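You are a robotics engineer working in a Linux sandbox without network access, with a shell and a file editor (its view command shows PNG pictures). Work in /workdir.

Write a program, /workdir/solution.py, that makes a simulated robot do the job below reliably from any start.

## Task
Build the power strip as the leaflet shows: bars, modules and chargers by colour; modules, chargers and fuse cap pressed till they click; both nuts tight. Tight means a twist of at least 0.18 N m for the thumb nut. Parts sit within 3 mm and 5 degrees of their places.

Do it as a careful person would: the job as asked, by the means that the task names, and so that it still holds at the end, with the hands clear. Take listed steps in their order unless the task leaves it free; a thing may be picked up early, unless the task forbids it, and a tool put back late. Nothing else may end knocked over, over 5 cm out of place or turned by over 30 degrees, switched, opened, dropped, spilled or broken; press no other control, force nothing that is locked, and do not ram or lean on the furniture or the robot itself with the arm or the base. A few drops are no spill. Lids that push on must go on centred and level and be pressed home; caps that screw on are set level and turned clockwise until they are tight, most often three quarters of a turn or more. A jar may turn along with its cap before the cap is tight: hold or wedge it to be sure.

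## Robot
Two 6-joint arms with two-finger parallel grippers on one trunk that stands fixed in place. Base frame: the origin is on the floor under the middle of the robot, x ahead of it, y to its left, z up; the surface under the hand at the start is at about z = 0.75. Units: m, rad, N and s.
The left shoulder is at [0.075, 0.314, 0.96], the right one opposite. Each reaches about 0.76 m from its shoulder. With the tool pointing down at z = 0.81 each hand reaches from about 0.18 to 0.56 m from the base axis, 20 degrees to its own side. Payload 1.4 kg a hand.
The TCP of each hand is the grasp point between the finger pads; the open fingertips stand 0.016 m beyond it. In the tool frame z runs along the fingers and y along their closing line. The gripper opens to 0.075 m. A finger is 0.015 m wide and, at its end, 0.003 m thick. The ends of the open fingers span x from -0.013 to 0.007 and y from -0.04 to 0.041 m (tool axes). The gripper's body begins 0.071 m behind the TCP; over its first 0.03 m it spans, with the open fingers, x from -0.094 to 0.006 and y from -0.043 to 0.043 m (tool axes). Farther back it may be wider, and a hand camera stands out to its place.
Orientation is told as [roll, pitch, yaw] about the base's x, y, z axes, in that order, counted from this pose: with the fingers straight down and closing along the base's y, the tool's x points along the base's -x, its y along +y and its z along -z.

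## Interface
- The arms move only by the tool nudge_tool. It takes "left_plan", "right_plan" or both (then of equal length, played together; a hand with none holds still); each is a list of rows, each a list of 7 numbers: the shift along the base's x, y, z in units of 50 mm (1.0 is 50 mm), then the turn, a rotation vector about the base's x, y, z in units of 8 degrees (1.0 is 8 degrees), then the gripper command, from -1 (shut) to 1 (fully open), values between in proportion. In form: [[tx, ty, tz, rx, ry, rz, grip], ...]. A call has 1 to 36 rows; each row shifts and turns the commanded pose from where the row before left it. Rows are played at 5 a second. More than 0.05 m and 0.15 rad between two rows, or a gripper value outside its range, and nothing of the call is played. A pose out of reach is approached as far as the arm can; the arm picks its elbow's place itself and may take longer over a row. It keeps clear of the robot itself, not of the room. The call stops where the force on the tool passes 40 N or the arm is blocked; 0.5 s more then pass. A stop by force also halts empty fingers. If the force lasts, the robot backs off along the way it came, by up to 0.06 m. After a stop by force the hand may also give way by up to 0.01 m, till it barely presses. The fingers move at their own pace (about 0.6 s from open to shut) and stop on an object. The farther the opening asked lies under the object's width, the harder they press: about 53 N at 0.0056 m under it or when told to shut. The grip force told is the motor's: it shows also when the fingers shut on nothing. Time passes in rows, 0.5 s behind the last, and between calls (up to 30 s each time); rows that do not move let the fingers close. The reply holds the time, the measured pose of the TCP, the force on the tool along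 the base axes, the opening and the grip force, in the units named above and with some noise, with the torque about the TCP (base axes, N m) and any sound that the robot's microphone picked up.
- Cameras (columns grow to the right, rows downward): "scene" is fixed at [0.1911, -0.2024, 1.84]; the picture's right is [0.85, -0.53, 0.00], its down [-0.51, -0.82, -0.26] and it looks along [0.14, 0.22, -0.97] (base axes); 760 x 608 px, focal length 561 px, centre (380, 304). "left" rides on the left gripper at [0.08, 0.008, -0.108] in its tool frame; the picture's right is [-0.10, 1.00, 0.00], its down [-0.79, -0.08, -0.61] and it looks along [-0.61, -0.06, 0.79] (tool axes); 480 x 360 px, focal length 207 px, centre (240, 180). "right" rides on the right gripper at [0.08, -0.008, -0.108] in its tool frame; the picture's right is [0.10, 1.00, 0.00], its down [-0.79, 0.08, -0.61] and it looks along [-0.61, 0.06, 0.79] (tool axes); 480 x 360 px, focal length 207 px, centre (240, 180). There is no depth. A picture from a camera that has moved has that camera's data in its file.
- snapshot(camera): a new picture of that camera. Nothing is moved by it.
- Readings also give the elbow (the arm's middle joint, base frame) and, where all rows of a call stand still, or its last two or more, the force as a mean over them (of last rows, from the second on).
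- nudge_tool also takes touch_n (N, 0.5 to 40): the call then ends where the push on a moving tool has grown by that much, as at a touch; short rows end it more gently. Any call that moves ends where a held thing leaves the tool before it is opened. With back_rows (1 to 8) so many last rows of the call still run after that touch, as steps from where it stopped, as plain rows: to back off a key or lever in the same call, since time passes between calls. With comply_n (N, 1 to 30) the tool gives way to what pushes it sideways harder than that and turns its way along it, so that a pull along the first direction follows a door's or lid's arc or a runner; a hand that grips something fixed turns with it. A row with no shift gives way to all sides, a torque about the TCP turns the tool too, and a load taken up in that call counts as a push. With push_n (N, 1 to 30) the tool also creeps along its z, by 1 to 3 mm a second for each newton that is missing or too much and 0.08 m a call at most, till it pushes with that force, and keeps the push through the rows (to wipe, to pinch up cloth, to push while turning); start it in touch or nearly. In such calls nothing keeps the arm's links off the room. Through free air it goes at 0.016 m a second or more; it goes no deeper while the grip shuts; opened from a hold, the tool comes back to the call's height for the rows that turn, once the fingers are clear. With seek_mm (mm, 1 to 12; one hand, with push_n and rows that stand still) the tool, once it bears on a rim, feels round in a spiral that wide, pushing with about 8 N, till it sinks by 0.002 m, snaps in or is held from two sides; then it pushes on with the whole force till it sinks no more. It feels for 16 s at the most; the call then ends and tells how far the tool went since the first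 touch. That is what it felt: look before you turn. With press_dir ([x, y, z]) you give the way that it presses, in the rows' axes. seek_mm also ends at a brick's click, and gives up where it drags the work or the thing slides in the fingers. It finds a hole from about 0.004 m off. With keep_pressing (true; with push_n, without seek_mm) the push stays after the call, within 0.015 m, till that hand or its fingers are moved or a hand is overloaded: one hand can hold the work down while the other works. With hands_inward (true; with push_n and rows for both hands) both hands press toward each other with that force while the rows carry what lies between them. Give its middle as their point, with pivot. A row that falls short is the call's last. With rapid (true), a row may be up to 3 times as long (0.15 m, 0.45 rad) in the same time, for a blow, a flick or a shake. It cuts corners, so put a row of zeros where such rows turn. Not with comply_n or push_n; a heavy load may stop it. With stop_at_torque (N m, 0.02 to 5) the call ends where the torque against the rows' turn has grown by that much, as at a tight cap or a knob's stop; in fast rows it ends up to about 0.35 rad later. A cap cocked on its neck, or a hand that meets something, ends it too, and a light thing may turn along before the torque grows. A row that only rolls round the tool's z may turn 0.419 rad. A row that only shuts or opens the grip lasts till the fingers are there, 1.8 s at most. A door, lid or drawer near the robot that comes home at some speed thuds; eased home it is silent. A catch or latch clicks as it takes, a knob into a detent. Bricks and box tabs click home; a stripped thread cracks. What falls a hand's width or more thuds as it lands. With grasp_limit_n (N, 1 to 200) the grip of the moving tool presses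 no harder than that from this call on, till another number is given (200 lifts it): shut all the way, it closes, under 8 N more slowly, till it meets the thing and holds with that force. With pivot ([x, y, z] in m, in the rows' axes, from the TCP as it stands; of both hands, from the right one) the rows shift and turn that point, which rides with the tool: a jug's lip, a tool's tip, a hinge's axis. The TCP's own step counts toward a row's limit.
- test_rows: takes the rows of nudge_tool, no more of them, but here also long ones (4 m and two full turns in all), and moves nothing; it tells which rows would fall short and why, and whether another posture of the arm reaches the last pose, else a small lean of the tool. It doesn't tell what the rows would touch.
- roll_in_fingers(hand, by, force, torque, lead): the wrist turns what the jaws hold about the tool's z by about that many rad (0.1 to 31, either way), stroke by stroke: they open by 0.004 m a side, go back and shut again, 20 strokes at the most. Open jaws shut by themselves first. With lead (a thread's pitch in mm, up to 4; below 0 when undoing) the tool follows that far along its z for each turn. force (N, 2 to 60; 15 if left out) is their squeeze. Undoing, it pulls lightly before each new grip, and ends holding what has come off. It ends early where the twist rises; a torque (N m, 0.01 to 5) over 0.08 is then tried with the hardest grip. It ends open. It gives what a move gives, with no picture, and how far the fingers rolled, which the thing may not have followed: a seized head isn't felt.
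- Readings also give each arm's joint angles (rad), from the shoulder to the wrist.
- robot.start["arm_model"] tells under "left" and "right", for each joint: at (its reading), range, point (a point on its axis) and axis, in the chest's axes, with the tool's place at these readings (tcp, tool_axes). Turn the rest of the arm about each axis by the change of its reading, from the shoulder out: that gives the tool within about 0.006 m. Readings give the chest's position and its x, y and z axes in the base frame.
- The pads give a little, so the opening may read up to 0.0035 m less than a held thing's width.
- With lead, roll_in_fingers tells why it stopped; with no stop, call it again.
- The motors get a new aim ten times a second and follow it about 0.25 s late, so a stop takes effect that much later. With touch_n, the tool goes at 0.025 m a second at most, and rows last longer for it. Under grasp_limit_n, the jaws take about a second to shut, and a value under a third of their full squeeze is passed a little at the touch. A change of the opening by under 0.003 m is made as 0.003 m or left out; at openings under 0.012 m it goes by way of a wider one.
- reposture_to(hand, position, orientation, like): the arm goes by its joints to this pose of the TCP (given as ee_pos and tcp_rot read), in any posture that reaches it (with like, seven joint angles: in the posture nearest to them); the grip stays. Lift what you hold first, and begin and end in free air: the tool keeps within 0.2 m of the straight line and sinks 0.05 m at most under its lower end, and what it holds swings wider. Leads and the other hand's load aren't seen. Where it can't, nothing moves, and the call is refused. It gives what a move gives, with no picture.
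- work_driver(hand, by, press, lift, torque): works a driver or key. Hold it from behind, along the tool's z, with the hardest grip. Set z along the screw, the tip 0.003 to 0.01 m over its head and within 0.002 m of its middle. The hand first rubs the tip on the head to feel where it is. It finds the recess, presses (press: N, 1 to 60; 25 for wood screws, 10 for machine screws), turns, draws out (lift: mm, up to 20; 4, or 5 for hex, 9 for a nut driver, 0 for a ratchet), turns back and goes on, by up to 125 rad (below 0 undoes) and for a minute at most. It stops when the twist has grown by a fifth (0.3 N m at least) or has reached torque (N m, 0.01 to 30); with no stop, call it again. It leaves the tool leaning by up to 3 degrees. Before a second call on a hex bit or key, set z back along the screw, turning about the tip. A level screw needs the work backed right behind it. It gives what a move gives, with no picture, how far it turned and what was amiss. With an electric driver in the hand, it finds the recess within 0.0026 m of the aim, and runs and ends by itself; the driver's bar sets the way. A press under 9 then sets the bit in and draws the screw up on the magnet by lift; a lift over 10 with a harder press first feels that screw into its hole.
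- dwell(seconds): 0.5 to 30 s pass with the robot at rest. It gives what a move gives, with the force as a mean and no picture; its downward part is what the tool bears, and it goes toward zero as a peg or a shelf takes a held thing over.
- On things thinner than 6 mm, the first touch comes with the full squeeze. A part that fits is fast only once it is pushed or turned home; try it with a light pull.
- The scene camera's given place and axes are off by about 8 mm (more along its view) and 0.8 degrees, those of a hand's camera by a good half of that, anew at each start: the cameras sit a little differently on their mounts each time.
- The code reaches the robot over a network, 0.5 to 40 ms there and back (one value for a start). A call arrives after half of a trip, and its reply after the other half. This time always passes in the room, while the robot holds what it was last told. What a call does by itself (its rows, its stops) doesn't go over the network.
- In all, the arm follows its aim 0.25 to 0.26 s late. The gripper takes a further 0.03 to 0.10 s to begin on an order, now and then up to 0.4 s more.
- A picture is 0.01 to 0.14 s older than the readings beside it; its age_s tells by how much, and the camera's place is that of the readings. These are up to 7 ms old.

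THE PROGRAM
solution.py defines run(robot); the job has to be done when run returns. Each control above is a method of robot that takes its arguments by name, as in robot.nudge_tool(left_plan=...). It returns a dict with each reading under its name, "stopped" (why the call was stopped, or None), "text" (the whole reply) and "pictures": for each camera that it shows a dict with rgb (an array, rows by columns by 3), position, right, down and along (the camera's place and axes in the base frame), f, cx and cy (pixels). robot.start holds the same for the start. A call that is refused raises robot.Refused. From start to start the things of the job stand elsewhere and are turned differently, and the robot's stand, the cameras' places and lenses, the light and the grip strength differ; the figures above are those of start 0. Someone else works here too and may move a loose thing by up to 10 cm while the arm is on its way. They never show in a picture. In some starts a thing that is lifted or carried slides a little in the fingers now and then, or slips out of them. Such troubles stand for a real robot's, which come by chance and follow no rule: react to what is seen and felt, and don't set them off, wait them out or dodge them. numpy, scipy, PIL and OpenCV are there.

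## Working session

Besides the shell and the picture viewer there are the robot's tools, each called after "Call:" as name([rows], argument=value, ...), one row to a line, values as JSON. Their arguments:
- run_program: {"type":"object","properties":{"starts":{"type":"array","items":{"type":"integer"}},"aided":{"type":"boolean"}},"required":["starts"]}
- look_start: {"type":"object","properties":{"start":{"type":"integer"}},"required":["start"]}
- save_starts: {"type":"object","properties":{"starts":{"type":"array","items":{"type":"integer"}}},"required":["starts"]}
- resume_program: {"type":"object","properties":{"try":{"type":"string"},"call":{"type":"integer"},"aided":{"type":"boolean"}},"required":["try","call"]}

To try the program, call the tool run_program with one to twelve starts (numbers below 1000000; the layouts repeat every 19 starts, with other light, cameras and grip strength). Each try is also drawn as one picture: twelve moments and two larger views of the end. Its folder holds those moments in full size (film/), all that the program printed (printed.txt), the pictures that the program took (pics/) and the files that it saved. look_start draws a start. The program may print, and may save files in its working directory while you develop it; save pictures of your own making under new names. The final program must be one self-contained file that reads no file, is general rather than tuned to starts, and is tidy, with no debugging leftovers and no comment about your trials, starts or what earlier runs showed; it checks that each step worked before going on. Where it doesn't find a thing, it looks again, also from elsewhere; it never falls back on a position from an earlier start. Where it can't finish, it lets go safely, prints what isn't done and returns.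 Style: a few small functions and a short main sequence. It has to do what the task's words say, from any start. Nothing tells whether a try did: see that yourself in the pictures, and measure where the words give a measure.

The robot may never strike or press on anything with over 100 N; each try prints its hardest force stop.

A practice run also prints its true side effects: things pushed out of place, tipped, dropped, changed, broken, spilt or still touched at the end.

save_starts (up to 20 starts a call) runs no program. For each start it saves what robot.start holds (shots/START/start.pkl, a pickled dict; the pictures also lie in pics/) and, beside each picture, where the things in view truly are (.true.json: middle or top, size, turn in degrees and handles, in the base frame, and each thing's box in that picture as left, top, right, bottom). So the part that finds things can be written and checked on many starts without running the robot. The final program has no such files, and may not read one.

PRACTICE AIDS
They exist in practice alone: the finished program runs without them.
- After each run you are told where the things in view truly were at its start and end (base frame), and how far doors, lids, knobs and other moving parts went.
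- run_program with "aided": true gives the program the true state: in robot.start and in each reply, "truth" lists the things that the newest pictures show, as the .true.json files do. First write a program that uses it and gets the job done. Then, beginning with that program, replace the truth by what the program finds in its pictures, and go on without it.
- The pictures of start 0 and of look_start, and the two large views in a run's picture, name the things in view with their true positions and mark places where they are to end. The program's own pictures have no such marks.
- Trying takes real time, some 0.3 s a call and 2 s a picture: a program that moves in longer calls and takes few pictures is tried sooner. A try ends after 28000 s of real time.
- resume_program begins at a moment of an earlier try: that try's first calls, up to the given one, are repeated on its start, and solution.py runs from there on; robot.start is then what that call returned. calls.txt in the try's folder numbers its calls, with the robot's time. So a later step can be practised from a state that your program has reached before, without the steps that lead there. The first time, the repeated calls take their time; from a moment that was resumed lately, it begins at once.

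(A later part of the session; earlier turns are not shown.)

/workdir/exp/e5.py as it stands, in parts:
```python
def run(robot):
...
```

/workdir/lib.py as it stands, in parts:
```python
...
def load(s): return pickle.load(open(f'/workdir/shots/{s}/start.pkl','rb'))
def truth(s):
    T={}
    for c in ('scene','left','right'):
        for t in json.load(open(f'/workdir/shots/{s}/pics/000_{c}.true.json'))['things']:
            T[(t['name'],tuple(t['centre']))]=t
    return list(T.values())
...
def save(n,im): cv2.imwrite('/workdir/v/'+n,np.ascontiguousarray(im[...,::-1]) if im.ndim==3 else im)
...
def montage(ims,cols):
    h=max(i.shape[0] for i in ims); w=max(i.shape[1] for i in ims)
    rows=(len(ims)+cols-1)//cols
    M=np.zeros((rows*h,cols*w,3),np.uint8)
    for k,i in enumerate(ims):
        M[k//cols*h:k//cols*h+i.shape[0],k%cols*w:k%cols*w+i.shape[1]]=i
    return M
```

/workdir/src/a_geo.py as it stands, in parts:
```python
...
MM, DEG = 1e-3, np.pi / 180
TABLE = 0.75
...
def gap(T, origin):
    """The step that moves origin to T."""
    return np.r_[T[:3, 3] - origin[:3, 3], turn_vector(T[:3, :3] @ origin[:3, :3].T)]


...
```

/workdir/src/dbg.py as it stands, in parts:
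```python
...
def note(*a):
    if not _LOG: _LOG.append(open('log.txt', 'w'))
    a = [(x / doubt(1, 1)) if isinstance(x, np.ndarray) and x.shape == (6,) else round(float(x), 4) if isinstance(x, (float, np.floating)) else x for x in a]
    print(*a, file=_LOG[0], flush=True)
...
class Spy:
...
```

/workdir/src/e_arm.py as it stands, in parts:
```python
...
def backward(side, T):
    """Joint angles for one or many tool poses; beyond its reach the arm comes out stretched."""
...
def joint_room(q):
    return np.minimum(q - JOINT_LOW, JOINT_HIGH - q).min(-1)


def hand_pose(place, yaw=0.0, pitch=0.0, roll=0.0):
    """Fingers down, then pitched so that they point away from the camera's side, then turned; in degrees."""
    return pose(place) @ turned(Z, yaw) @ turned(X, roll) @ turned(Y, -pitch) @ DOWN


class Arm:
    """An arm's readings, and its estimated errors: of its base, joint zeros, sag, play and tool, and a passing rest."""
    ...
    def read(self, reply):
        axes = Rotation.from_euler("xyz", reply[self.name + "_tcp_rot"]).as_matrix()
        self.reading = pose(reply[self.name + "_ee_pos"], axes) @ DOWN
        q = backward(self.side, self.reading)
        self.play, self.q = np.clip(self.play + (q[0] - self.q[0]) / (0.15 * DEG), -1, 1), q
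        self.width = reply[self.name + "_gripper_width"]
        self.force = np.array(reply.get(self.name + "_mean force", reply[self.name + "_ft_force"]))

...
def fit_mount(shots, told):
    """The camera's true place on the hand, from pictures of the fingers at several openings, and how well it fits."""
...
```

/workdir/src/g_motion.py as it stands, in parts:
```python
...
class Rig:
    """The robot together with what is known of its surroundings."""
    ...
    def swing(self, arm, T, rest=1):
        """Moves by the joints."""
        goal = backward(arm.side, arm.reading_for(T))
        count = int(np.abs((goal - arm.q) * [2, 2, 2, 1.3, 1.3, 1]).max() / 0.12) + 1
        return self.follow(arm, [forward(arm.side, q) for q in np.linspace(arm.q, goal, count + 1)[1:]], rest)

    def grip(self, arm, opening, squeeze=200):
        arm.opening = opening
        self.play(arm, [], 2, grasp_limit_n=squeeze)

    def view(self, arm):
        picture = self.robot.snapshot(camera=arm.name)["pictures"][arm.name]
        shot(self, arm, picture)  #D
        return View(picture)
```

```bash
cd /workdir && cat src/f_world.py src/g_motion.py src/dbg.py exp/e5.py build.py
```

```text
# ---------------------------------------------------------------- what is known

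class Part:
    """A thing, with its pose on its parent: the table (None), the chassis or an arm."""

    def __init__(self, name, local):
        self.name, self.kind, self.shape = name, name.split()[-1], SHAPES[name]
        self.parent, self.local, self.slot = None, local, None

    def where(self):
        return self.parent.where() @ self.local if self.parent else self.local

    def slopes(self, count):
        above = self.parent.where() if self.parent else np.eye(4)
        slopes = carried(above, self.where()) @ self.parent.slopes(count) if self.parent else np.zeros((6, count))
        slopes[:, self.slot] = both(above[:3, :3])
        return slopes

    def absorb(self, step):
        self.local = moved(self.local, step)


class World:
    """A Kalman filter over the errors of both arms and the poses of all parts."""

    def __init__(self, start):
        self.cov, self.parts = np.zeros((0, 0)), []
        self.arms = [self.enrol(Arm(name, start), Arm.ERRORS) for name in ("left", "right")]

    def enrol(self, item, spread):
        item.slot = len(self.cov) + np.arange(len(spread))
        self.cov = np.pad(self.cov, (0, len(spread)))
        self.cov[item.slot, item.slot] = spread ** 2
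        return item

    def add(self, name, T, spread):
        self.parts.append(self.enrol(Part(name, T), spread))
        return self.parts[-1]

    def loosen(self, item, spread, keep=1.0):
        """Makes a part's pose, or an arm's passing error, less certain."""
        slot = item.slot[-6:]
        self.cov[slot] *= keep
        self.cov[:, slot] *= keep
        self.cov[slot, slot] += spread ** 2

    def put(self, part, parent, local, spread):
        part.parent, part.local = parent, local
        self.loosen(part, spread, keep=0)

    def relative(self, part, frame, offset=np.eye(4)):
        """A part's pose seen from a frame (an arm, a part or the table), and its slopes over the filter's state."""
        origin, T, slopes = frame.where() if frame else np.eye(4), part.where(), part.slopes(len(self.cov))
        if frame:
            slopes = slopes - carried(origin, T) @ frame.slopes(len(self.cov))
        return inv(origin @ offset) @ T, both((origin @ offset)[:3, :3].T) @ slopes

    def attach(self, part, parent, spread):
        change = np.eye(len(self.cov))
        part.local, change[part.slot] = self.relative(part, parent)
        part.parent, self.cov = parent, change @ self.cov @ change.T
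        self.loosen(part, spread)

    def correct(self, slopes, information, pull):
        gain = self.cov @ slopes.T @ np.linalg.inv(np.eye(6) + information @ slopes @ self.cov @ slopes.T)
        self.cov = self.cov - gain @ information @ slopes @ self.cov
        self.cov = (self.cov + self.cov.T) / 2
        for item in self.arms + self.parts:
            item.absorb((gain @ pull)[item.slot])

    def expect(self, part, local, spread):
        """Takes in that a part must lie near this pose on its parent."""
        self.correct(np.eye(len(self.cov))[part.slot], np.diag(spread ** -2), gap(local, part.local) / spread ** 2)

    def read(self, reply):
        for arm in self.arms:
            before = arm.reading
            arm.read(reply)
            way = size(gap(arm.reading, before) * [1, 1, 1, 0.2, 0.2, 0.2])
            keep = np.exp(-way / 0.08)
            arm.error[-6:] *= keep
            self.loosen(arm, Arm.ERRORS[-6:] * np.sqrt(1 - keep ** 2 + min(way / (5 * MM), 0.3)), keep)

    def scene(self, camera, without=None):
        """All shapes with their poses in a camera's frame."""
        hands = [(shape, arm.where() @ T) for arm in self.arms for shape, T in arm.hand()]
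        return [(shape, inv(camera) @ T) for shape, T in hands + [(p.shape, p.where()) for p in self.parts if p is not without]]

    def see(self, arm, view, part, slips=()):
        """Updates a part from a picture and gives the share of its edges found; None where it is out of sight.

        Slips are further doubts about its pose, taken on only where they fit the picture clearly better."""
        T, slopes = self.relative(part, arm, arm.mount)
        others = self.scene(arm.where() @ arm.mount, part)
        edges = visible_edges(view, part.shape, T, others)
        if len(edges.points) < min(len(part.shape.points) / 30, 60):
            return None
        spread, own = slopes @ self.cov @ slopes.T, slopes[:, part.slot]
        floor = np.diag(doubt(0.12, 0.04) ** 2) + np.outer(*[np.r_[unit(T[:3, 3]), 0, 0, 0] * 0.03 * MM / size(part.shape.high)] * 2)
        _, share, evidence = fit_shape(view, part.shape, T, spread + floor, others)
        taken = np.zeros(6)
        for slip in slips:
            if share < 0.85:
                _, other, found = fit_shape(view, part.shape, T, spread + floor + own * slip ** 2 @ own.T, others)
                if other > share + 0.08:
                    share, evidence, taken = other, found, slip
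        if share >= SEEN:
            self.loosen(part, taken)
            soften = np.linalg.inv(np.eye(6) + evidence[0] @ floor)
            self.correct(slopes, soften @ evidence[0], soften @ evidence[1])
        note("see", arm.name, part.name, len(edges.points), round(share, 2), taken.any(), gap(self.relative(part, arm, arm.mount)[0], T))  #D
        return share


SEEN = 0.5


# ---------------------------------------------------------------- moving

class Trouble(Exception):
    """A step did not work."""


def lerp(start, end, stride, swing=6 * DEG):
    """Poses along the straight way, without its start."""
    step = gap(end, start)
    count = int(max(1, np.ceil(size(step[:3]) / stride), np.ceil(size(step[3:]) / swing)))
    return [moved(start, step * (k + 1) / count) for k in range(count)]


class Rig:
    """The robot together with what is known of its surroundings."""

    def __init__(self, robot):
        self.robot, self.world = robot, World(robot.start)
        self.arms, self.heard, self.chassis = self.world.arms, "", None

    def play(self, arm, aims, rest=1, **options):
        """Sends the arm's aim through these poses, then rests for some rows. Gives why it stopped early, if it did."""
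        grip = float(np.clip(2 * arm.opening / OPEN - 1, -1, 1))
        steps = [gap(b, a) / doubt(50, 8) for a, b in zip([arm.aim] + aims, aims)] + [np.zeros(6)] * rest
        rows = [[*map(float, step.round(5)), grip] for step in steps]
        for first in range(0, len(rows), 36):
            reply = self.robot.nudge_tool(**{arm.name + "_plan": rows[first:first + 36]}, **options)
            self.world.read(reply)
            self.heard += reply["text"]
            if reply["stopped"]:
                break
        arm.aim = arm.reading if reply["stopped"] or "push_n" in options else ([arm.aim] + aims)[-1]
        played(arm, rows, options, reply)  #D
        return reply["stopped"]

    def follow(self, arm, readings, rest=1, **options):
        """Moves through free air along these readings, aiming each joint ahead by what its friction takes."""
        joints = np.vstack([arm.q, backward(arm.side, np.array(readings))])
        lead = backward(arm.side, arm.aim) - arm.q
        aims = []
        for before, q in zip(joints, joints[1:]):
            lead = np.clip(lead + 2 * (q - before), -FRICTION, FRICTION)
            aims += lerp(([arm.aim] + aims)[-1], forward(arm.side, q + lead), 0.049, 0.149)
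        stopped = self.play(arm, aims, rest, **options)
        if not stopped and np.abs(np.diff(joints, axis=0)).sum() > 3 * DEG:
            arm.aim = moved(arm.aim, 0.5 * gap(forward(arm.side, arm.q + lead), arm.aim))
        return stopped

    def line(self, arm, T, stride=0.02, rest=1, **options):
        return self.follow(arm, lerp(arm.reading, arm.reading_for(T), stride), rest, **options)

    def swing(self, arm, T, rest=1):
        """Moves by the joints."""
        goal = backward(arm.side, arm.reading_for(T))
        count = int(np.abs((goal - arm.q) * [2, 2, 2, 1.3, 1.3, 1]).max() / 0.12) + 1
        return self.follow(arm, [forward(arm.side, q) for q in np.linspace(arm.q, goal, count + 1)[1:]], rest)

    def grip(self, arm, opening, squeeze=200):
        arm.opening = opening
        self.play(arm, [], 2, grasp_limit_n=squeeze)

    def view(self, arm):
        picture = self.robot.snapshot(camera=arm.name)["pictures"][arm.name]
        shot(self, arm, picture)  #D
        return View(picture)


import pickle, copy
_LOG = []
_SHOTS = []
np.set_printoptions(precision=1, suppress=True, linewidth=200)
def note(*a):
    if not _LOG: _LOG.append(open('log.txt', 'w'))
    a = [(x / doubt(1, 1)) if isinstance(x, np.ndarray) and x.shape == (6,) else round(float(x), 4) if isinstance(x, (float, np.floating)) else x for x in a]
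    print(*a, file=_LOG[0], flush=True)
_CALLS = [0]
_TRUTH = {}
class Spy:
    def __init__(s, r): s.r = r; s.start = r.start; s.Refused = r.Refused
    def __getattr__(s, n):
        def f(**k):
            _CALLS[0] += 1
            r = getattr(s.r, n)(**k)
            if 'truth' in r: _TRUTH['t'] = r['truth']
            return r
        return f
def played(arm, rows, options, reply):
    extra = [l for l in reply['text'].split('\n') if not l.startswith(('left_', 'right_', 'chest', 'clock', 'left joints', 'right joints'))]
    note('#%d' % _CALLS[0], reply['clock'], arm.name[0], len(rows), options or '', 'at', arm.where()[:3, 3] * 1e3, 'lag', gap(arm.aim, arm.reading)[:3] * 1e3, 'F', arm.force, 'w', arm.width * 1e3, *extra)
def shot(rig, arm, picture):
    w = rig.world
    _SHOTS.append(dict(call=_CALLS[0], arm=arm.name, pic={**picture, 'rgb': cv2.imencode('.png', picture['rgb'])[1]}, truth=_TRUTH.get('t'), cov=w.cov.astype(np.float64),
        arms=[{k: copy.copy(v) if k != 'held' else (w.parts.index(v) if v else None) for k, v in a.__dict__.items()} for a in w.arms],
        parts=[dict(name=p.name, local=p.local.copy(), slot=p.slot, parent=None if p.parent is None else (w.arms + w.parts).index(p.parent)) for p in w.parts]))
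    note('#%d' % _CALLS[0], 'shot', len(_SHOTS) - 1, arm.name)
    with open('shots.pkl', 'ab') as f: pickle.dump(_SHOTS[-1], f)
    _SHOTS[-1] = None


def run(robot):
    robot=Spy(robot); rig=Rig(robot)
    c=np.array(robot.start['truth'][0]['centre'])
    for arm in rig.arms:
        rig.swing(arm,hand_pose([.26,arm.side*.50,.95],arm.side*20))
    for arm in rig.arms:
        s=arm.side
        arm.opening=0
        for x,y,z,yaw,pitch in ((.27,.56,.93,0,-8),(.45,.54,.93,0,2),(.5,.33,.93,0,2),(.30,.33,.93,0,-8),(.30,.10,.95,0,-8),(.44,.08,.95,0,2)):
            rig.swing(arm,hand_pose([x,s*y,z],s*yaw,pitch),rest=2); rig.view(arm)
        for x,y,z,yaw,pitch in ((.02,.06,.88,0,20),(-.03,.10,.88,-80,10),(-.05,.02,.90,-130,5),(-.03,.12,.88,45,5)):
            T=hand_pose([min(c[0]+x,.47),np.clip(c[1]*s+y,.06,1)*s,z],s*yaw,pitch)
            note(joint_room(backward(s,T)))
            rig.swing(arm,T,rest=2); rig.view(arm)
        rig.swing(arm,hand_pose([.36,s*.45,.86],0,-20))
        shots=[]
        for w in (.015,.045,.075):
            rig.grip(arm,w); shots.append((rig.view(arm),arm.width))
        t=time.time(); M,share=fit_mount(shots,arm.mount); note('mount',gap(M,arm.mount),share,time.time()-t)
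        rig.swing(arm,hand_pose([.26,arm.side*.50,.95],arm.side*20))
#!/usr/bin/env python3
# build.py [main-file] [--final] [-o out]
import sys,glob,re
args=[a for a in sys.argv[1:] if not a.startswith('-')]
files=sorted(glob.glob('/workdir/src/[a-y]_*.py'))
body=''.join(open(f).read() for f in files)
main=open(args[0] if args else '/workdir/src/z_main.py').read()
if '--final' in sys.argv:
    out=''.join(l for l in (body+main).splitlines(True) if not l.rstrip().endswith('#D'))
else:
    out=body+open('/workdir/src/dbg.py').read()+main
open(args[1] if len(args)>1 else '/workdir/solution.py','w').write(out)
```

```bash
cd /workdir && cat lib.py && cat t8.py && ls shots/0 shots/0/pics && python3 -c "
import pickle,json
d=pickle.load(open('shots/0/start.pkl','rb'))
print(d.keys())
import glob
for f in glob.glob('shots/0/pics/*.true.json'):
    print(f); print(open(f).read()[:1500])
    break
"
```

```text
import pickle, json, numpy as np, cv2
def load(s): return pickle.load(open(f'/workdir/shots/{s}/start.pkl','rb'))
def truth(s):
    T={}
    for c in ('scene','left','right'):
        for t in json.load(open(f'/workdir/shots/{s}/pics/000_{c}.true.json'))['things']:
            T[(t['name'],tuple(t['centre']))]=t
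    return list(T.values())
def proj(p,P):
    d=np.asarray(P,float)-p['position']
    z=d@p['along']
    return np.stack([p['cx']+p['f']*(d@p['right'])/z,p['cy']+p['f']*(d@p['down'])/z],-1)
def ortho(p,x0,x1,y0,y1,z,res):
    xs=np.arange(x1,x0,-res); ys=np.arange(y1,y0,-res)
    Y,X=np.meshgrid(ys,xs)
    uv=proj(p,np.stack([X,Y,np.full_like(X,z)],-1)).astype(np.float32)
    return cv2.remap(p['rgb'],uv[...,0]-.5,uv[...,1]-.5,cv2.INTER_CUBIC)
def save(n,im): cv2.imwrite('/workdir/v/'+n,np.ascontiguousarray(im[...,::-1]) if im.ndim==3 else im)
def readpic(path):
    p=json.load(open(path.replace('.png','.json')))
    p={k:(np.array(v) if isinstance(v,list) else v) for k,v in p.items()}
    p['rgb']=cv2.imread(path)[...,::-1].copy()
    return p
def montage(ims,cols):
    h=max(i.shape[0] for i in ims); w=max(i.shape[1] for i in ims)
    rows=(len(ims)+cols-1)//cols
    M=np.zeros((rows*h,cols*w,3),np.uint8)
    for k,i in enumerate(ims):
        M[k//cols*h:k//cols*h+i.shape[0],k%cols*w:k%cols*w+i.shape[1]]=i
    return M
from lib import *
from models import *
import sys
cams,objs,P=pickle.load(open('ba.pkl','rb'))
pics=[d['pic'] for s in (0,3,12) for L in [pickle.load(open(f'runs/004_start{s}/log.pkl','rb'))] for h in ('left','right') for d in L if d.get('cam')==h and 'finger' not in d]
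def mosaic(s,T,xr,yr,z,res,n=3):
    xs=np.arange(*xr,res); ys=np.arange(yr[1],yr[0],-res); Xg,Yg=np.meshgrid(xs,ys); Pw=apply(T,np.stack([Xg,Yg,Xg*0+z],-1)*MM)
    best=np.zeros(Xg.shape); out=np.zeros((*Xg.shape,3))
    for c,p in zip(cams,pics):
        if c['s']!=s: continue
        v=View(p); pc=apply(inv(c['C']),Pw); u=v.pixels(pc).astype(np.float32)
        d=Pw-c['C'][:3,3]; w=(-d[...,2]/size(d)**2*.2)**8*(v.inside(u)&((u[...,1]<145)|((u[...,1]<200)&(abs(u[...,0]-240)>130)))&(pc[...,2]>0))
        out+=cv2.remap(v.rgb,u,None,cv2.INTER_CUBIC)*w[...,None]; best+=w
    im=(np.clip(out/(best[...,None]+1e-30)*.85,0,1)**.8*255).astype(np.uint8)
    for x in range(int(np.ceil(xr[0]/20))*20,xr[1],20):
        cv2.putText(im,str(x),(int((x-xr[0])/res)-10,10),0,.33,(255,0,0))
        for y in range(int(np.ceil(yr[0]/20))*20,yr[1],20):
            cv2.circle(im,(int((x-xr[0])/res),int((yr[1]-y)/res)),1,(255,0,0),-1); cv2.putText(im,str(y),(0,int((yr[1]-y)/res)+3),0,.33,(255,0,0))
    return im
T=pose([.388,.122,.75],turn(Z*-87*DEG)); T12=pose([.388,-.028,.75],turn(Z*-87*DEG))
save('a.png',np.vstack([mosaic(0,T,(-380,320),(-20,180),2,.5),mosaic(12,T12,(-200,500),(-170,190),2,.5)]))
shots/0:
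pics
start.pkl

shots/0/pics:
000_left.json
000_left.png
000_left.true.json
000_right.json
000_right.png
000_right.true.json
000_scene.json
000_scene.png
000_scene.true.json
dict_keys(['stopped', 'text', 'clock', 'left_ee_pos', 'left_tcp_rot', 'left_ft_force', 'left_ft_torque', 'left_gripper_width', 'left_grip_force', 'left_joint angles', 'left_elbow', 'right_ee_pos', 'right_tcp_rot', 'right_ft_force', 'right_ft_torque', 'right_gripper_width', 'right_grip_force', 'right_joint angles', 'right_elbow', 'chest position', 'chest axes', 'pictures', 'arm_model'])
shots/0/pics/000_scene.true.json
{"time_s": 0.0, "things": [{"name": "strip chassis", "centre": [0.388, 0.122, 0.784], "size": [0.39, 0.074, 0.069], "yaw": -87.0, "tilt": 0, "foot_top_z": [0.75, 0.819], "box": [301, 172, 440, 336]}, {"name": "brown bus bar", "centre": [0.576, 0.296, 0.759], "size": [0.289, 0.003, 0.018], "yaw": -89.0, "tilt": 0, "foot_top_z": [0.75, 0.768], "box": [363, 90, 440, 198]}, {"name": "green bus bar", "centre": [0.529, 0.314, 0.761], "size": [0.289, 0.003, 0.018], "yaw": -87.0, "tilt": 0, "foot_top_z": [0.752, 0.77], "box": [338, 95, 418, 200]}, {"name": "blue bus bar", "centre": [0.463, 0.31, 0.761], "size": [0.289, 0.003, 0.018], "yaw": -87.0, "tilt": 0, "foot_top_z": [0.752, 0.77], "box": [312, 110, 392, 217]}, {"name": "module deck", "centre": [0.517, -0.082, 0.766], "size": [0.38, 0.056, 0.009], "yaw": -87.0, "tilt": 0, "foot_top_z": [0.762, 0.771], "box": [421, 222, 551, 390]}, {"name": "face plate", "centre": [0.284, 0.111, 0.764], "size": [0.38, 0.058, 0.004], "yaw": -86.0, "tilt": 0, "foot_top_z": [0.762, 0.766], "box": [263, 204, 353, 341]}, {"name": "end block", "centre": [0.284, -0.13, 0.76], "size": [0.034, 0.056, 0.02], "yaw": -94.0, "tilt": 0, "foot_top_z": [0.75, 0.77], "box":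 [384, 373, 410, 402]}, {"name": "end block", "centre": [0.309, -0.353, 0.76], "size": [0.034, 0.056, 0.02], "yaw": -137.0, "tilt": 0, "foot_top_z": [0.75, 0.77], "box": [453, 470, 487, 497]}, {"name": "fuse module", "centre": [0.312, 0.491, 0.766], "size": [0.044, 0.044, 0.032], "yaw": -101.0,
```

View /workdir/start0/pics/000_scene.png

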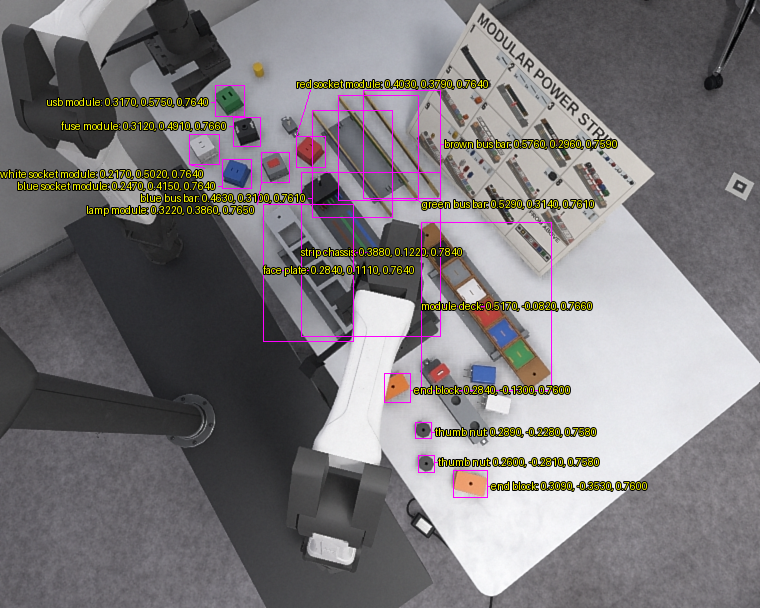

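```bash
cd /workdir && cat > lay.py <<'E'
from lib import *
ab={'strip chassis':'CH','brown bus bar':'bBr','green bus bar':'bG','blue bus bar':'bBl','module deck':'DK','face plate':'PL','end block':'EB','thumb nut':'N','cartridge fuse':'F','fuse cap':'CAP'}
for s in range(19):
    out=[]
    for t in truth(s):
        n=t['name']; n=ab.get(n, ('m' if 'module' in n else 'c' if 'charger' in n else '?')+n[:2])
        c=t['centre']; out.append(f"{n}({c[0]*100:.0f},{c[1]*100:.0f}"+(f",{t['yaw']:.0f}" if n[0] in 'bCDP' and n!='CAP' else '')+')')
    print(s,' '.join(out))
E
python3 lay.py; cat runs/006_start3/printed.txt | tail -40
```

```text
0 CH(39,12,-87) bBr(58,30,-89) bG(53,31,-87) bBl(46,31,-87) DK(52,-8,-87) PL(28,11,-86) EB(28,-13) EB(31,-35) mfu(31,49) mla(32,39) mwh(22,50) mre(40,38) mbl(25,42) mus(32,57) N(26,-28) N(29,-23)
1 CH(54,-3,-87) bBr(65,16,-87) bG(68,16,-87) bBl(61,16,-87) DK(67,-19,-91) PL(40,-3,-84) EB(42,-28) EB(66,-44) mfu(44,31) mla(48,24) mwh(45,37) mre(55,25) mbl(38,21) mus(53,39) N(57,-32) N(46,-52)
2 CH(39,-3,-87) bBr(50,16,-87) bG(53,16,-87) bBl(46,16,-87) DK(54,-20,-94) PL(25,-8,-82) EB(36,-26) EB(33,-45) F(40,31) mfu(25,27) mla(31,27) mwh(23,37) mre(40,23) mbl(25,18) mus(41,47) N(30,-37)
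3 CH(44,2,-87) bBr(55,21,-87) bG(61,21,-87) bBl(51,21,-87) DK(57,-18,-87) PL(30,1,-85) EB(32,-41) EB(48,-29) mfu(37,39) mla(37,27) mwh(28,40) mre(44,29) mbl(30,26) mus(45,50) N(35,-25) N(34,-30)
4 CH(38,12,-88) bBr(50,31,-87) bG(53,31,-87) bBl(46,31,-87) DK(56,-4,-86) PL(28,11,-84) EB(26,-12) EB(32,-20) F(40,46) mfu(32,44) mla(32,37) mwh(22,55) mre(40,37) mbl(25,39) mus(47,63) N(44,-17)
5 CH(54,-8,-87) bBr(65,11,-87) bG(68,11,-87) bBl(61,11,-87) DK(67,-25,-88) PL(42,-8,-87) EB(40,-36) EB(40,-43) F(55,26) mfu(50,29) mla(47,18) mwh(40,28) mre(55,16) mbl(40,19) mus(40,36) N(66,-52)
6 CH(44,2,-87) bBr(55,21,-87) bG(61,21,-89) bBl(51,21,-87) DK(56,-14,-83) PL(32,2,-87) EB(45,-48) EB(30,-22) F(45,36) mfu(36,34) mla(39,26) mwh(34,43) mre(45,28) mbl(29,27) mus(31,51) N(53,-38)
7 CH(33,6,95) bBr(45,26,-87) bG(51,27,-84) bBl(41,26,-87) DK(47,-13,-90) PL(20,6,-84) EB(41,-40) EB(33,-44) F(35,41) mfu(28,43) mla(29,34) mre(35,30) mus(42,46) N(38,-22) CAP(28,52) cwh(26,-41)
8 CH(43,-9,-88) bBr(55,11,-87) bG(58,11,-87) bBl(51,11,-87) DK(57,-28,-87) PL(33,-12,-87) EB(34,-37) EB(34,-49) mfu(46,34) mla(37,17) mwh(31,25) mre(44,19) mbl(31,12) mus(26,36) N(66,-35) N(50,-55)
9 CH(48,4,-87) bBr(60,21,-87) bG(64,21,-87) bBl(56,21,-87) DK(62,-19,-91) PL(37,2,-87) EB(38,-22) EB(37,-40) F(50,36) mfu(39,36) mla(42,29) mwh(44,43) mre(50,31) mbl(36,27) mus(57,50) N(54,-28)
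10 CH(49,12,-87) bBr(60,31,-87) bG(68,27,-99) bBl(56,31,-87) DK(62,-8,-90) PL(37,11,-86) EB(39,-13) EB(39,-35) F(50,46) mfu(44,49) mla(41,40) mwh(34,46) mre(51,40) mbl(34,38) mus(33,59) N(46,-11)
11 CH(49,-3,-87) bBr(68,11,-88) bG(63,16,-80) bBl(56,16,-87) DK(62,-27,-84) PL(35,-3,-84) EB(37,-29) EB(42,-55) F(50,31) mfu(44,33) mla(40,23) mwh(34,32) mre(49,21) mbl(34,21) mus(50,44) N(53,-32)
12 CH(38,-2,-86) bBr(50,16,-87) bG(55,17,-88) bBl(46,16,-87) DK(53,-27,-79) PL(26,-4,-82) EB(30,-27) EB(41,-51) F(40,31) mfu(34,31) mla(32,23) mwh(23,32) mre(40,23) mbl(25,22) mus(28,41) N(30,-34)
13 CH(39,-3,-87) bBr(50,16,-87) bG(58,12,-95) bBl(46,16,-87) DK(51,-23,-89) PL(28,-3,-88) EB(27,-35) EB(33,-43) F(40,31) mfu(32,34) mla(32,24) mwh(22,30) mre(40,22) mbl(25,22) mus(25,40) N(43,-39)
14 CH(44,-8,-87) bBr(55,11,-87) bG(60,9,-95) bBl(51,11,-87) DK(58,-28,-89) PL(31,-13,-86) EB(33,-42) EB(32,-55) mfu(31,23) mla(38,21) mwh(29,32) mre(45,18) mbl(30,12) mus(42,34) N(52,-56) N(43,-55)
15 CH(38,4,-85) bBr(50,21,-87) bG(54,21,-94) bBl(46,21,-87) DK(52,-15,-93) PL(27,2,-87) EB(29,-28) EB(29,-40) F(40,36) mfu(33,35) mla(34,28) mwh(24,35) mre(41,30) mbl(25,25) mus(42,44) N(41,-45)
16 CH(48,5,-87) bBr(60,26,-87) bG(63,26,-87) bBl(56,26,-87) DK(62,-13,-87) PL(37,6,-87) EB(37,-32) EB(37,-17) F(50,41) mfu(40,39) mla(43,30) mwh(32,41) mre(50,32) mbl(32,34) mus(41,49) N(62,-38)
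17 CH(39,-8,-87) bBr(50,11,-87) bG(56,8,-94) bBl(46,11,-87) DK(52,-29,-87) PL(25,-9,-84) EB(28,-41) EB(28,-54) mfu(44,31) mla(33,18) mwh(22,31) mre(40,18) mbl(25,19) mus(25,38) N(72,-22) N(45,-56)
18 CH(54,-3,-87) bBr(65,16,-87) bG(71,19,-82) bBl(61,16,-87) DK(66,-23,-93) PL(41,-7,-86) EB(40,-33) EB(41,-46) F(55,31) mfu(51,36) mla(40,24) mwh(37,32) mre(54,22) mbl(38,17) mus(52,46) N(57,-33)
```

```bash
cd /workdir && cat > t9.py <<'E'
import subprocess; subprocess.run('python3 build.py exp/e5.py /tmp/sol.py',shell=True)
import sys; sys.path.insert(0,'/tmp')
from sol import *
from lib import load
a=Arm('left',load(0))
for x,y,z,yaw,pitch in ((.27,.56,.93,0,-8),(.45,.54,.93,0,2),(.46,.52,.93,10,10),(.47,.52,.93,10,14),(.5,.33,.93,0,2),(.52,.3,.93,0,10),(.30,.33,.93,0,-8),(.30,.10,.95,0,-8),(.44,.08,.95,0,2),(.47,.08,.94,-10,12)):
    T=hand_pose([x,y,z],yaw,pitch); q=backward(1,T); C=T@a.mount
    def hit(u,v):
        r=C[:3,:3]@np.array([(u-240)/207,(v-180)/207,1]); return (C[:3,3]+r*(TABLE-C[2,3])/r[2])[:2]*100
    print((x,y,z,yaw,pitch),q/DEG,round(joint_room(q)/DEG,1),hit(0,0),hit(480,0),hit(60,160),hit(420,160))
E
python3 t9.py
```

```text
(0.27, 0.56, 0.93, 0, -8) [ 43.2  26.4  85.2  74.3   5.5 -42.9] 13.7 [12. 30.] [17.2 82.8] [31.3 26.4] [36.3 82.7]
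(0.45, 0.54, 0.93, 0, 2) [ 29.3  60.7  24.   93.6  -1.  -29.3] -5.6 [33.6 30. ] [38.3 79.6] [52.9 23.3] [58.7 82.5]
(0.46, 0.52, 0.93, 10, 10) [ 28.2  45.2  52.1  73.2  -3.1 -18. ] 14.8 [41.2 28. ] [37.5 75.8] [62.8 22.2] [58.6 85.6]
(0.47, 0.52, 0.93, 10, 14) [ 28.1  42.7  56.5  67.5  -4.3 -17.6] 20.5 [43.3 28.7] [39.7 75.8] [65.9 21.5] [62.1 87.6]
(0.5, 0.33, 0.93, 0, 2) [ 3.6 52.5 39.6 85.9 -0.1 -3.6] 2.0 [38.6  9. ] [43.3 58.6] [57.9  2.3] [63.7 61.5]
(0.52, 0.3, 0.93, 0, 10) [ 0.  46.5 49.9 73.7 -0.   0. ] 14.3 [43.1  7.2] [47.8 54.9] [63.4 -2.3] [70.3 60.9]
(0.3, 0.33, 0.93, 0, -8) [  5.6  11.5 105.3  71.2   0.8  -5.5] 16.8 [15.  7.] [20.2 59.8] [34.3  3.4] [39.3 59.7]
(0.3, 0.1, 0.95, 0, -8) [-33.1  23.1  85.4  78.2  -4.4  32.9] 9.7 [ 14.4 -17.8] [19.9 38.6] [ 35.  -21.6] [40.4 38.4]
(0.44, 0.08, 0.95, 0, 2) [-27.7  51.8  36.2  90.2   0.9  27.7] -2.3 [ 32.4 -17.7] [37.5 35.3] [ 53.1 -24.9] [59.3 38.5]
(0.47, 0.08, 0.94, -10, 12) [-27.9  46.   48.5  74.1   3.7  17.5] 13.8 [ 34.9 -13.6] [48.1 33.9] [ 54.  -27.8] [73.1 36.7]
```

```bash
cd /workdir && cat > exp/e5.py <<'E'
def run(robot):
    robot=Spy(robot); rig=Rig(robot)
    c=np.array(robot.start['truth'][0]['centre'])
    for arm in rig.arms:
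        rig.swing(arm,hand_pose([.26,arm.side*.50,.95],arm.side*20))
    for arm in rig.arms:
        s=arm.side
        rig.swing(arm,hand_pose([.36,s*.45,.87],0,-20))
        shots=[]
        for w in (.075,.045,.015):
            rig.grip(arm,w); shots.append((rig.view(arm),arm.width))
        t=time.time(); M,share=fit_mount(shots,arm.mount); note('mount',gap(M,arm.mount),share,time.time()-t)
        arm.mount=M
        arm.opening=0
        for x,y,z,yaw,pitch in ((.29,.50,.93,0,-6),(.44,.50,.93,10,8),(.55,.42,.93,10,20),(.53,.22,.93,0,14),(.41,.29,.93,0,0),(.29,.28,.93,0,-6),(.31,.08,.94,0,-6),(.46,.08,.94,-10,10)):
            T=hand_pose([x,s*y,z],s*yaw,pitch); note(joint_room(backward(s,T)))
            rig.swing(arm,T,rest=2); rig.view(arm)
        for x,y,z,yaw,pitch in ((.02,.06,.88,0,20),(-.03,.10,.88,-80,10),(-.05,.02,.90,-130,5),(-.03,.12,.88,45,5)):
            T=hand_pose([min(c[0]+x,.47),np.clip(c[1]*s+y,.06,1)*s,z],s*yaw,pitch)
            note(joint_room(backward(s,T)))
            if joint_room(backward(s,T))>0:
                rig.swing(arm,T,rest=2); rig.view(arm)
        rig.swing(arm,hand_pose([.26,arm.side*.50,.95],arm.side*20))
E
python3 build.py exp/e5.py
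```

```text
(no output)
```

Call:
run_program(starts=[19,20,22,26], aided=true)

```text
start 19: the program ran to its end; ended at 104 s after 66 calls; force stops 0; side effects: none; picture: runs/007_start19/film.png
truly, at the start (base frame, m): strip chassis middle [0.388, 0.122, 0.784], turned -87.0 degrees; brown bus bar middle [0.576, 0.296, 0.759], turned -89.0 degrees; green bus bar middle [0.529, 0.314, 0.761], turned -87.0 degrees; blue bus bar middle [0.463, 0.31, 0.761], turned -87.0 degrees; module deck middle [0.517, -0.082, 0.766], turned -87.0 degrees; face plate middle [0.284, 0.111, 0.764], turned -86.0 degrees; end block middle [0.284, -0.13, 0.76], turned -94.0 degrees; end block middle [0.309, -0.353, 0.76], turned -137.0 degrees; cartridge fuse middle [0.398, 0.457, 0.769], turned -87.0 degrees; fuse module middle [0.312, 0.491, 0.766], turned -101.0 degrees; lamp module middle [0.322, 0.386, 0.765], turned -96.0 degrees; white socket module middle [0.217, 0.502, 0.764], turned 0.0 degrees; red socket module middle [0.403, 0.379, 0.764], turned -71.0 degrees; blue socket module middle [0.247, 0.415, 0.764], turned 38.0 degrees; usb module middle [0.317, 0.575, 0.764], turned 4.0 degrees; thumb nut middle [0.26, -0.281, 0.758], turned 48.0 degrees
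truly, at the end (base frame, m): strip chassis middle [0.388, 0.122, 0.784], turned -87.0 degrees; brown bus bar middle [0.576, 0.296, 0.759], turned -89.0 degrees; green bus bar middle [0.529, 0.314, 0.761], turned -87.0 degrees; blue bus bar middle [0.463, 0.31, 0.761], turned -87.0 degrees; module deck middle [0.517, -0.082, 0.766], turned -87.0 degrees; face plate middle [0.284, 0.111, 0.764], turned -86.0 degrees; end block middle [0.284, -0.13, 0.76], turned -94.0 degrees; end block middle [0.309, -0.353, 0.76], turned -137.0 degrees; cartridge fuse middle [0.398, 0.457, 0.769], turned -87.0 degrees; fuse module middle [0.312, 0.491, 0.766], turned -101.0 degrees; lamp module middle [0.322, 0.386, 0.765], turned -96.0 degrees; white socket module middle [0.217, 0.502, 0.764], turned 0.0 degrees; red socket module middle [0.403, 0.379, 0.764], turned -71.0 degrees; blue socket module middle [0.247, 0.415, 0.764], turned 38.0 degrees; usb module middle [0.317, 0.575, 0.764], turned 4.0 degrees; thumb nut middle [0.26, -0.281, 0.758], turned 48.0 degrees

start 20: the program ran to its end; ended at 98 s after 66 calls; force stops 0; side effects: none; picture: runs/007_start20/film.png
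truly, at the start (base frame, m): strip chassis middle [0.538, -0.029, 0.784], turned -87.0 degrees; brown bus bar middle [0.646, 0.162, 0.761], turned -87.0 degrees; green bus bar middle [0.679, 0.164, 0.761], turned -87.0 degrees; blue bus bar middle [0.613, 0.16, 0.761], turned -87.0 degrees; module deck middle [0.669, -0.192, 0.766], turned -91.0 degrees; face plate middle [0.398, -0.034, 0.764], turned -84.0 degrees; end block middle [0.415, -0.278, 0.76], turned 153.0 degrees; end block middle [0.659, -0.435, 0.76], turned -161.0 degrees; cartridge fuse middle [0.548, 0.307, 0.769], turned -87.0 degrees; fuse module middle [0.436, 0.306, 0.766], turned -79.0 degrees; lamp module middle [0.477, 0.236, 0.765], turned -167.0 degrees; white socket module middle [0.453, 0.374, 0.764], turned -83.0 degrees; red socket module middle [0.546, 0.254, 0.764], turned -78.0 degrees; blue socket module middle [0.385, 0.213, 0.764], turned -64.0 degrees; usb module middle [0.531, 0.388, 0.764], turned -131.0 degrees; thumb nut middle [0.573, -0.317, 0.758], turned -107.0 degrees
truly, at the end (base frame, m): strip chassis middle [0.538, -0.029, 0.784], turned -87.0 degrees; brown bus bar middle [0.646, 0.162, 0.761], turned -87.0 degrees; green bus bar middle [0.679, 0.164, 0.761], turned -87.0 degrees; blue bus bar middle [0.613, 0.16, 0.761], turned -87.0 degrees; module deck middle [0.669, -0.192, 0.766], turned -91.0 degrees; face plate middle [0.398, -0.034, 0.764], turned -84.0 degrees; end block middle [0.415, -0.278, 0.76], turned 153.0 degrees; end block middle [0.659, -0.435, 0.76], turned -161.0 degrees; cartridge fuse middle [0.548, 0.307, 0.769], turned -87.0 degrees; fuse module middle [0.436, 0.306, 0.766], turned -79.0 degrees; lamp module middle [0.477, 0.236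, 0.765], turned -167.0 degrees; white socket module middle [0.453, 0.374, 0.764], turned -83.0 degrees; red socket module middle [0.546, 0.254, 0.764], turned -78.0 degrees; blue socket module middle [0.385, 0.213, 0.764], turned -64.0 degrees; usb module middle [0.531, 0.388, 0.764], turned -131.0 degrees; thumb nut middle [0.573, -0.317, 0.758], turned -107.0 degrees

start 22: the program ran to its end; ended at 98 s after 66 calls; force stops 0; side effects: none; picture: runs/007_start22/film.png
truly, at the start (base frame, m): strip chassis middle [0.438, 0.021, 0.784], turned -87.0 degrees; brown bus bar middle [0.546, 0.212, 0.761], turned -87.0 degrees; green bus bar middle [0.61, 0.211, 0.751], turned -87.0 degrees; blue bus bar middle [0.513, 0.21, 0.761], turned -87.0 degrees; module deck middle [0.567, -0.182, 0.766], turned -87.0 degrees; face plate middle [0.303, 0.011, 0.764], turned -85.0 degrees; end block middle [0.323, -0.413, 0.76], turned -152.0 degrees; end block middle [0.485, -0.289, 0.76], turned -168.0 degrees; cartridge fuse middle [0.448, 0.357, 0.769], turned -87.0 degrees; fuse module middle [0.372, 0.393, 0.766], turned -97.0 degrees; lamp module middle [0.371, 0.267, 0.765], turned -87.0 degrees; white socket module middle [0.275, 0.397, 0.764], turned 56.0 degrees; red socket module middle [0.443, 0.289, 0.764], turned -91.0 degrees; blue socket module middle [0.3, 0.26, 0.764], turned -51.0 degrees; usb module middle [0.449, 0.505, 0.764], turned 151.0 degrees; thumb nut middle [0.349, -0.251, 0.758], turned 94.0 degrees
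truly, at the end (base frame, m): strip chassis middle [0.438, 0.021, 0.784], turned -87.0 degrees; brown bus bar middle [0.546, 0.212, 0.761], turned -87.0 degrees; green bus bar middle [0.61, 0.211, 0.751], turned -87.0 degrees; blue bus bar middle [0.513, 0.21, 0.761], turned -87.0 degrees; module deck middle [0.567, -0.182, 0.766], turned -87.0 degrees; face plate middle [0.303, 0.011, 0.764], turned -85.0 degrees; end block middle [0.323, -0.413, 0.76], turned -152.0 degrees; end block middle [0.485, -0.289, 0.76], turned -168.0 degrees; cartridge fuse middle [0.448, 0.357, 0.769], turned -87.0 degrees; fuse module middle [0.372, 0.393, 0.766], turned -97.0 degrees; lamp module middle [0.371, 0.267, 0.765], turned -87.0 degrees; white socket module middle [0.275, 0.397, 0.764], turned 56.0 degrees; red socket module middle [0.443, 0.289, 0.764], turned -91.0 degrees; blue socket module middle [0.3, 0.26, 0.764], turned -51.0 degrees; usb module middle [0.449, 0.505, 0.764], turned 151.0 degrees; thumb nut middle [0.349, -0.251, 0.758], turned 94.0 degrees

start 26: the program ran to its end; ended at 109 s after 66 calls; force stops 0; side effects: none; picture: runs/007_start26/film.png
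truly, at the start (base frame, m): strip chassis middle [0.329, 0.059, 0.784], turned 95.0 degrees; brown bus bar middle [0.446, 0.262, 0.761], turned -87.0 degrees; green bus bar middle [0.508, 0.271, 0.751], turned -84.0 degrees; blue bus bar middle [0.413, 0.26, 0.761], turned -87.0 degrees; module deck middle [0.468, -0.128, 0.766], turned -90.0 degrees; face plate middle [0.205, 0.063, 0.764], turned -84.0 degrees; end block middle [0.411, -0.397, 0.76], turned 22.0 degrees; end block middle [0.33, -0.439, 0.76], turned -177.0 degrees; cartridge fuse middle [0.348, 0.407, 0.769], turned -87.0 degrees; fuse module middle [0.279, 0.428, 0.766], turned -88.0 degrees; lamp module middle [0.287, 0.339, 0.765], turned -89.0 degrees; white socket module middle [0.184, 0.451, 0.764], turned -32.0 degrees; red socket module middle [0.35, 0.302, 0.764], turned 4.0 degrees; blue socket module middle [0.189, 0.339, 0.764], turned -72.0 degrees; usb module middle [0.416, 0.461, 0.764], turned -100.0 degrees; thumb nut middle [0.381, -0.219, 0.758], turned -110.0 degrees
truly, at the end (base frame, m): strip chassis middle [0.329, 0.059, 0.784], turned 95.0 degrees; brown bus bar middle [0.446, 0.262, 0.761], turned -87.0 degrees; green bus bar middle [0.508, 0.271, 0.751], turned -84.0 degrees; blue bus bar middle [0.413, 0.26, 0.761], turned -87.0 degrees; module deck middle [0.468, -0.128, 0.766], turned -90.0 degrees; face plate middle [0.205, 0.063, 0.764], turned -84.0 degrees; end block middle [0.411, -0.397, 0.76], turned 22.0 degrees; end block middle [0.33, -0.439, 0.76], turned -177.0 degrees; cartridge fuse middle [0.348, 0.407, 0.769], turned -87.0 degrees; fuse module middle [0.279, 0.428, 0.766], turned -88.0 degrees; lamp module middle [0.287, 0.339, 0.765],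 turned -89.0 degrees; white socket module middle [0.184, 0.451, 0.764], turned -32.0 degrees; red socket module middle [0.35, 0.302, 0.764], turned 4.0 degrees; blue socket module middle [0.189, 0.339, 0.764], turned -72.0 degrees; usb module middle [0.416, 0.461, 0.764], turned -100.0 degrees; thumb nut middle [0.381, -0.219, 0.758], turned -110.0 degrees
```

```bash
cd /workdir && cut -c1-200 runs/007_start19/log.txt | head -50; grep mount runs/007*/log.txt
cat >> lib.py <<'E'
def shots(run):
    out=[]
    with open(f'/workdir/runs/{run}/shots.pkl','rb') as f:
        while True:
            try: d=pickle.load(f)
            except EOFError: break
            d['pic']['rgb']=cv2.imdecode(d['pic']['rgb'],1); out.append(d)
    return out
def sol(main='exp/e5.py'):
    import subprocess,sys,importlib
    subprocess.run(f'python3 /workdir/build.py {main} /tmp/sol.py',shell=True); sys.path.insert(0,'/tmp')
    return importlib.import_module('sol')
E
python3 -c "
from lib import *
S=shots('007_start20')
save('a.png',montage([s['pic']['rgb'] for s in S[2:14]],3))"
```

```text
#1 3.4 l 14  at [260.7 499.7 950.1] lag [-1.   0.4  0.3] F [-0.2  0.8 -0.3] w 75.0
#2 9.1 r 26  at [ 260.4 -499.8  951.5] lag [-0.7 -0.3 -1.1] F [ 0.1  1.2 -0.9] w 75.0
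#3 11.8 l 11  at [359.7 450.9 871.2] lag [-0.2  0.2 -1.7] F [-2.  -0.4 -0.2] w 75.0
#4 12.7 l 2 {'grasp_limit_n': 200} at [359.7 450.9 871.2] lag [-0.   0.  -1.1] F [-1.4 -0.4 -0.3] w 75.0
#5 shot 0 left
#6 13.9 l 2 {'grasp_limit_n': 200} at [359.6 451.3 871.3] lag [-0.  -0.4 -1.2] F [0.4 0.3 0.1] w 45.0
#7 shot 1 left
#8 15.0 l 2 {'grasp_limit_n': 200} at [359.7 451.2 871.3] lag [-0.  -0.4 -1.2] F [-0.1  0.4  0. ] w 14.9
#9 shot 2 left
mount [-6.1 -3.6  2.  -0.   0.4 -0.2] 0.8629 0.4492
0.2903
#10 18.0 l 10  at [290.5 498.3 928.6] lag [-0.   0.8  1.7] F [1.6 0.8 0.3] w 0.0
#11 shot 3 left
0.2996
#12 21.0 l 12  at [440.3 501.5 930.5] lag [ 1.1 -0.8 -1.7] F [-0.9 -0.4 -0.6] w 0.0
#13 shot 4 left
0.4147
#14 22.7 l 6  at [550.8 419.7 930.4] lag [ 0.8  0.2 -1.6] F [-0.3 -0.1  0.1] w 0.0
#15 shot 5 left
0.3184
#16 25.1 l 9  at [529.8 218.9 932.1] lag [-1.   0.8 -0.3] F [ 0.3 -0.3 -0.1] w 0.0
#17 shot 6 left
0.2969
#18 28.0 l 12  at [407.  290.1 928.2] lag [ 1.2 -1.3  2.7] F [ 1.7 -0.4  0.3] w 0.0
#19 shot 7 left
0.3296
#20 30.6 l 10  at [290.9 280.6 929.4] lag [-1.2 -1.   0.7] F [1.2 0.1 0.4] w 0.0
#21 shot 8 left
0.2083
#22 33.5 l 12  at [311.5  81.1 940.4] lag [-2.2 -2.5 -0.8] F [-2.3  1.4 -1. ] w 0.0
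#23 shot 9 left
0.211
#24 36.5 l 12  at [458.7  77.7 941.6] lag [ 2.   1.8 -2.9] F [-2.8  1.8 -1.4] w 0.0
#25 shot 10 left
0.8492
#26 41.0 l 20  at [408.3 181.6 879.1] lag [0.  1.7 1.7] F [ 1.3 -0.9 -0.1] w 0.0
#27 shot 11 left
0.663
#28 44.3 l 14  at [357.1 222.9 880. ] lag [-0.8 -0.4  0.4] F [ 1.6 -0.5 -0.4] w 0.0
#29 shot 12 left
0.3981
#30 46.7 l 9  at [337.6 144.1 900.3] lag [ 1.5 -1.2 -0.6] F [-0.6  0.5 -0.2] w 0.0
#31 shot 13 left
0.6366
#32 52.2 l 25  at [357.4 240.5 878.6] lag [-0.3  1.6 -1.2] F [ 0.2 -0.3  0.5] w 0.0
#33 shot 14 left
#34 56.0 l 16  at [262.6 499.9 951.5] lag [-2.3  0.4  0.9] F [-0.2 -0.3  0.2] w 0.0
#35 58.7 r 11  at [ 359.6 -450.4  870.1] lag [-0.  -0.6 -0.6] F [-1.9 -0.2 -0.8] w 75.0
#36 59.6 r 2 {'grasp_limit_n': 200} at [ 359.6 -450.4  870.1] lag [ 0.  -0.2 -0.6] F [-1.4  0.5 -0.3] w 75.0
#37 shot 15 right
runs/007_start19/log.txt:mount [-6.1 -3.6  2.  -0.   0.4 -0.2] 0.8629 0.4492
runs/007_start19/log.txt:mount [ 0.7  0.5  3.6  0.1 -0.3 -0.1] 0.9527 0.566
runs/007_start20/log.txt:mount [4.6 1.1 3.8 0.2 0.  0. ] 0.9191 0.5228
runs/007_start20/log.txt:mount [-3.4  1.6  5.2 -0.1 -0.4 -0.3] 0.8955 0.4909
runs/007_start22/log.txt:mount [ 1.2  3.9 -1.7 -0.4 -0.2  0.3] 0.784 0.6269
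runs/007_start22/log.txt:mount [-6.6 -3.1  5.9 -0.1  0.4 -0.1] 0.9024 0.4768
runs/007_start26/log.txt:mount [ 3.   2.8 -3.1 -0.3 -0.5 -0.2] 0.8738 0.6527
runs/007_start26/log.txt:mount [ 2.3 -2.9 -3.   0.  -0.3 -0.6] 0.8491 0.7925
```

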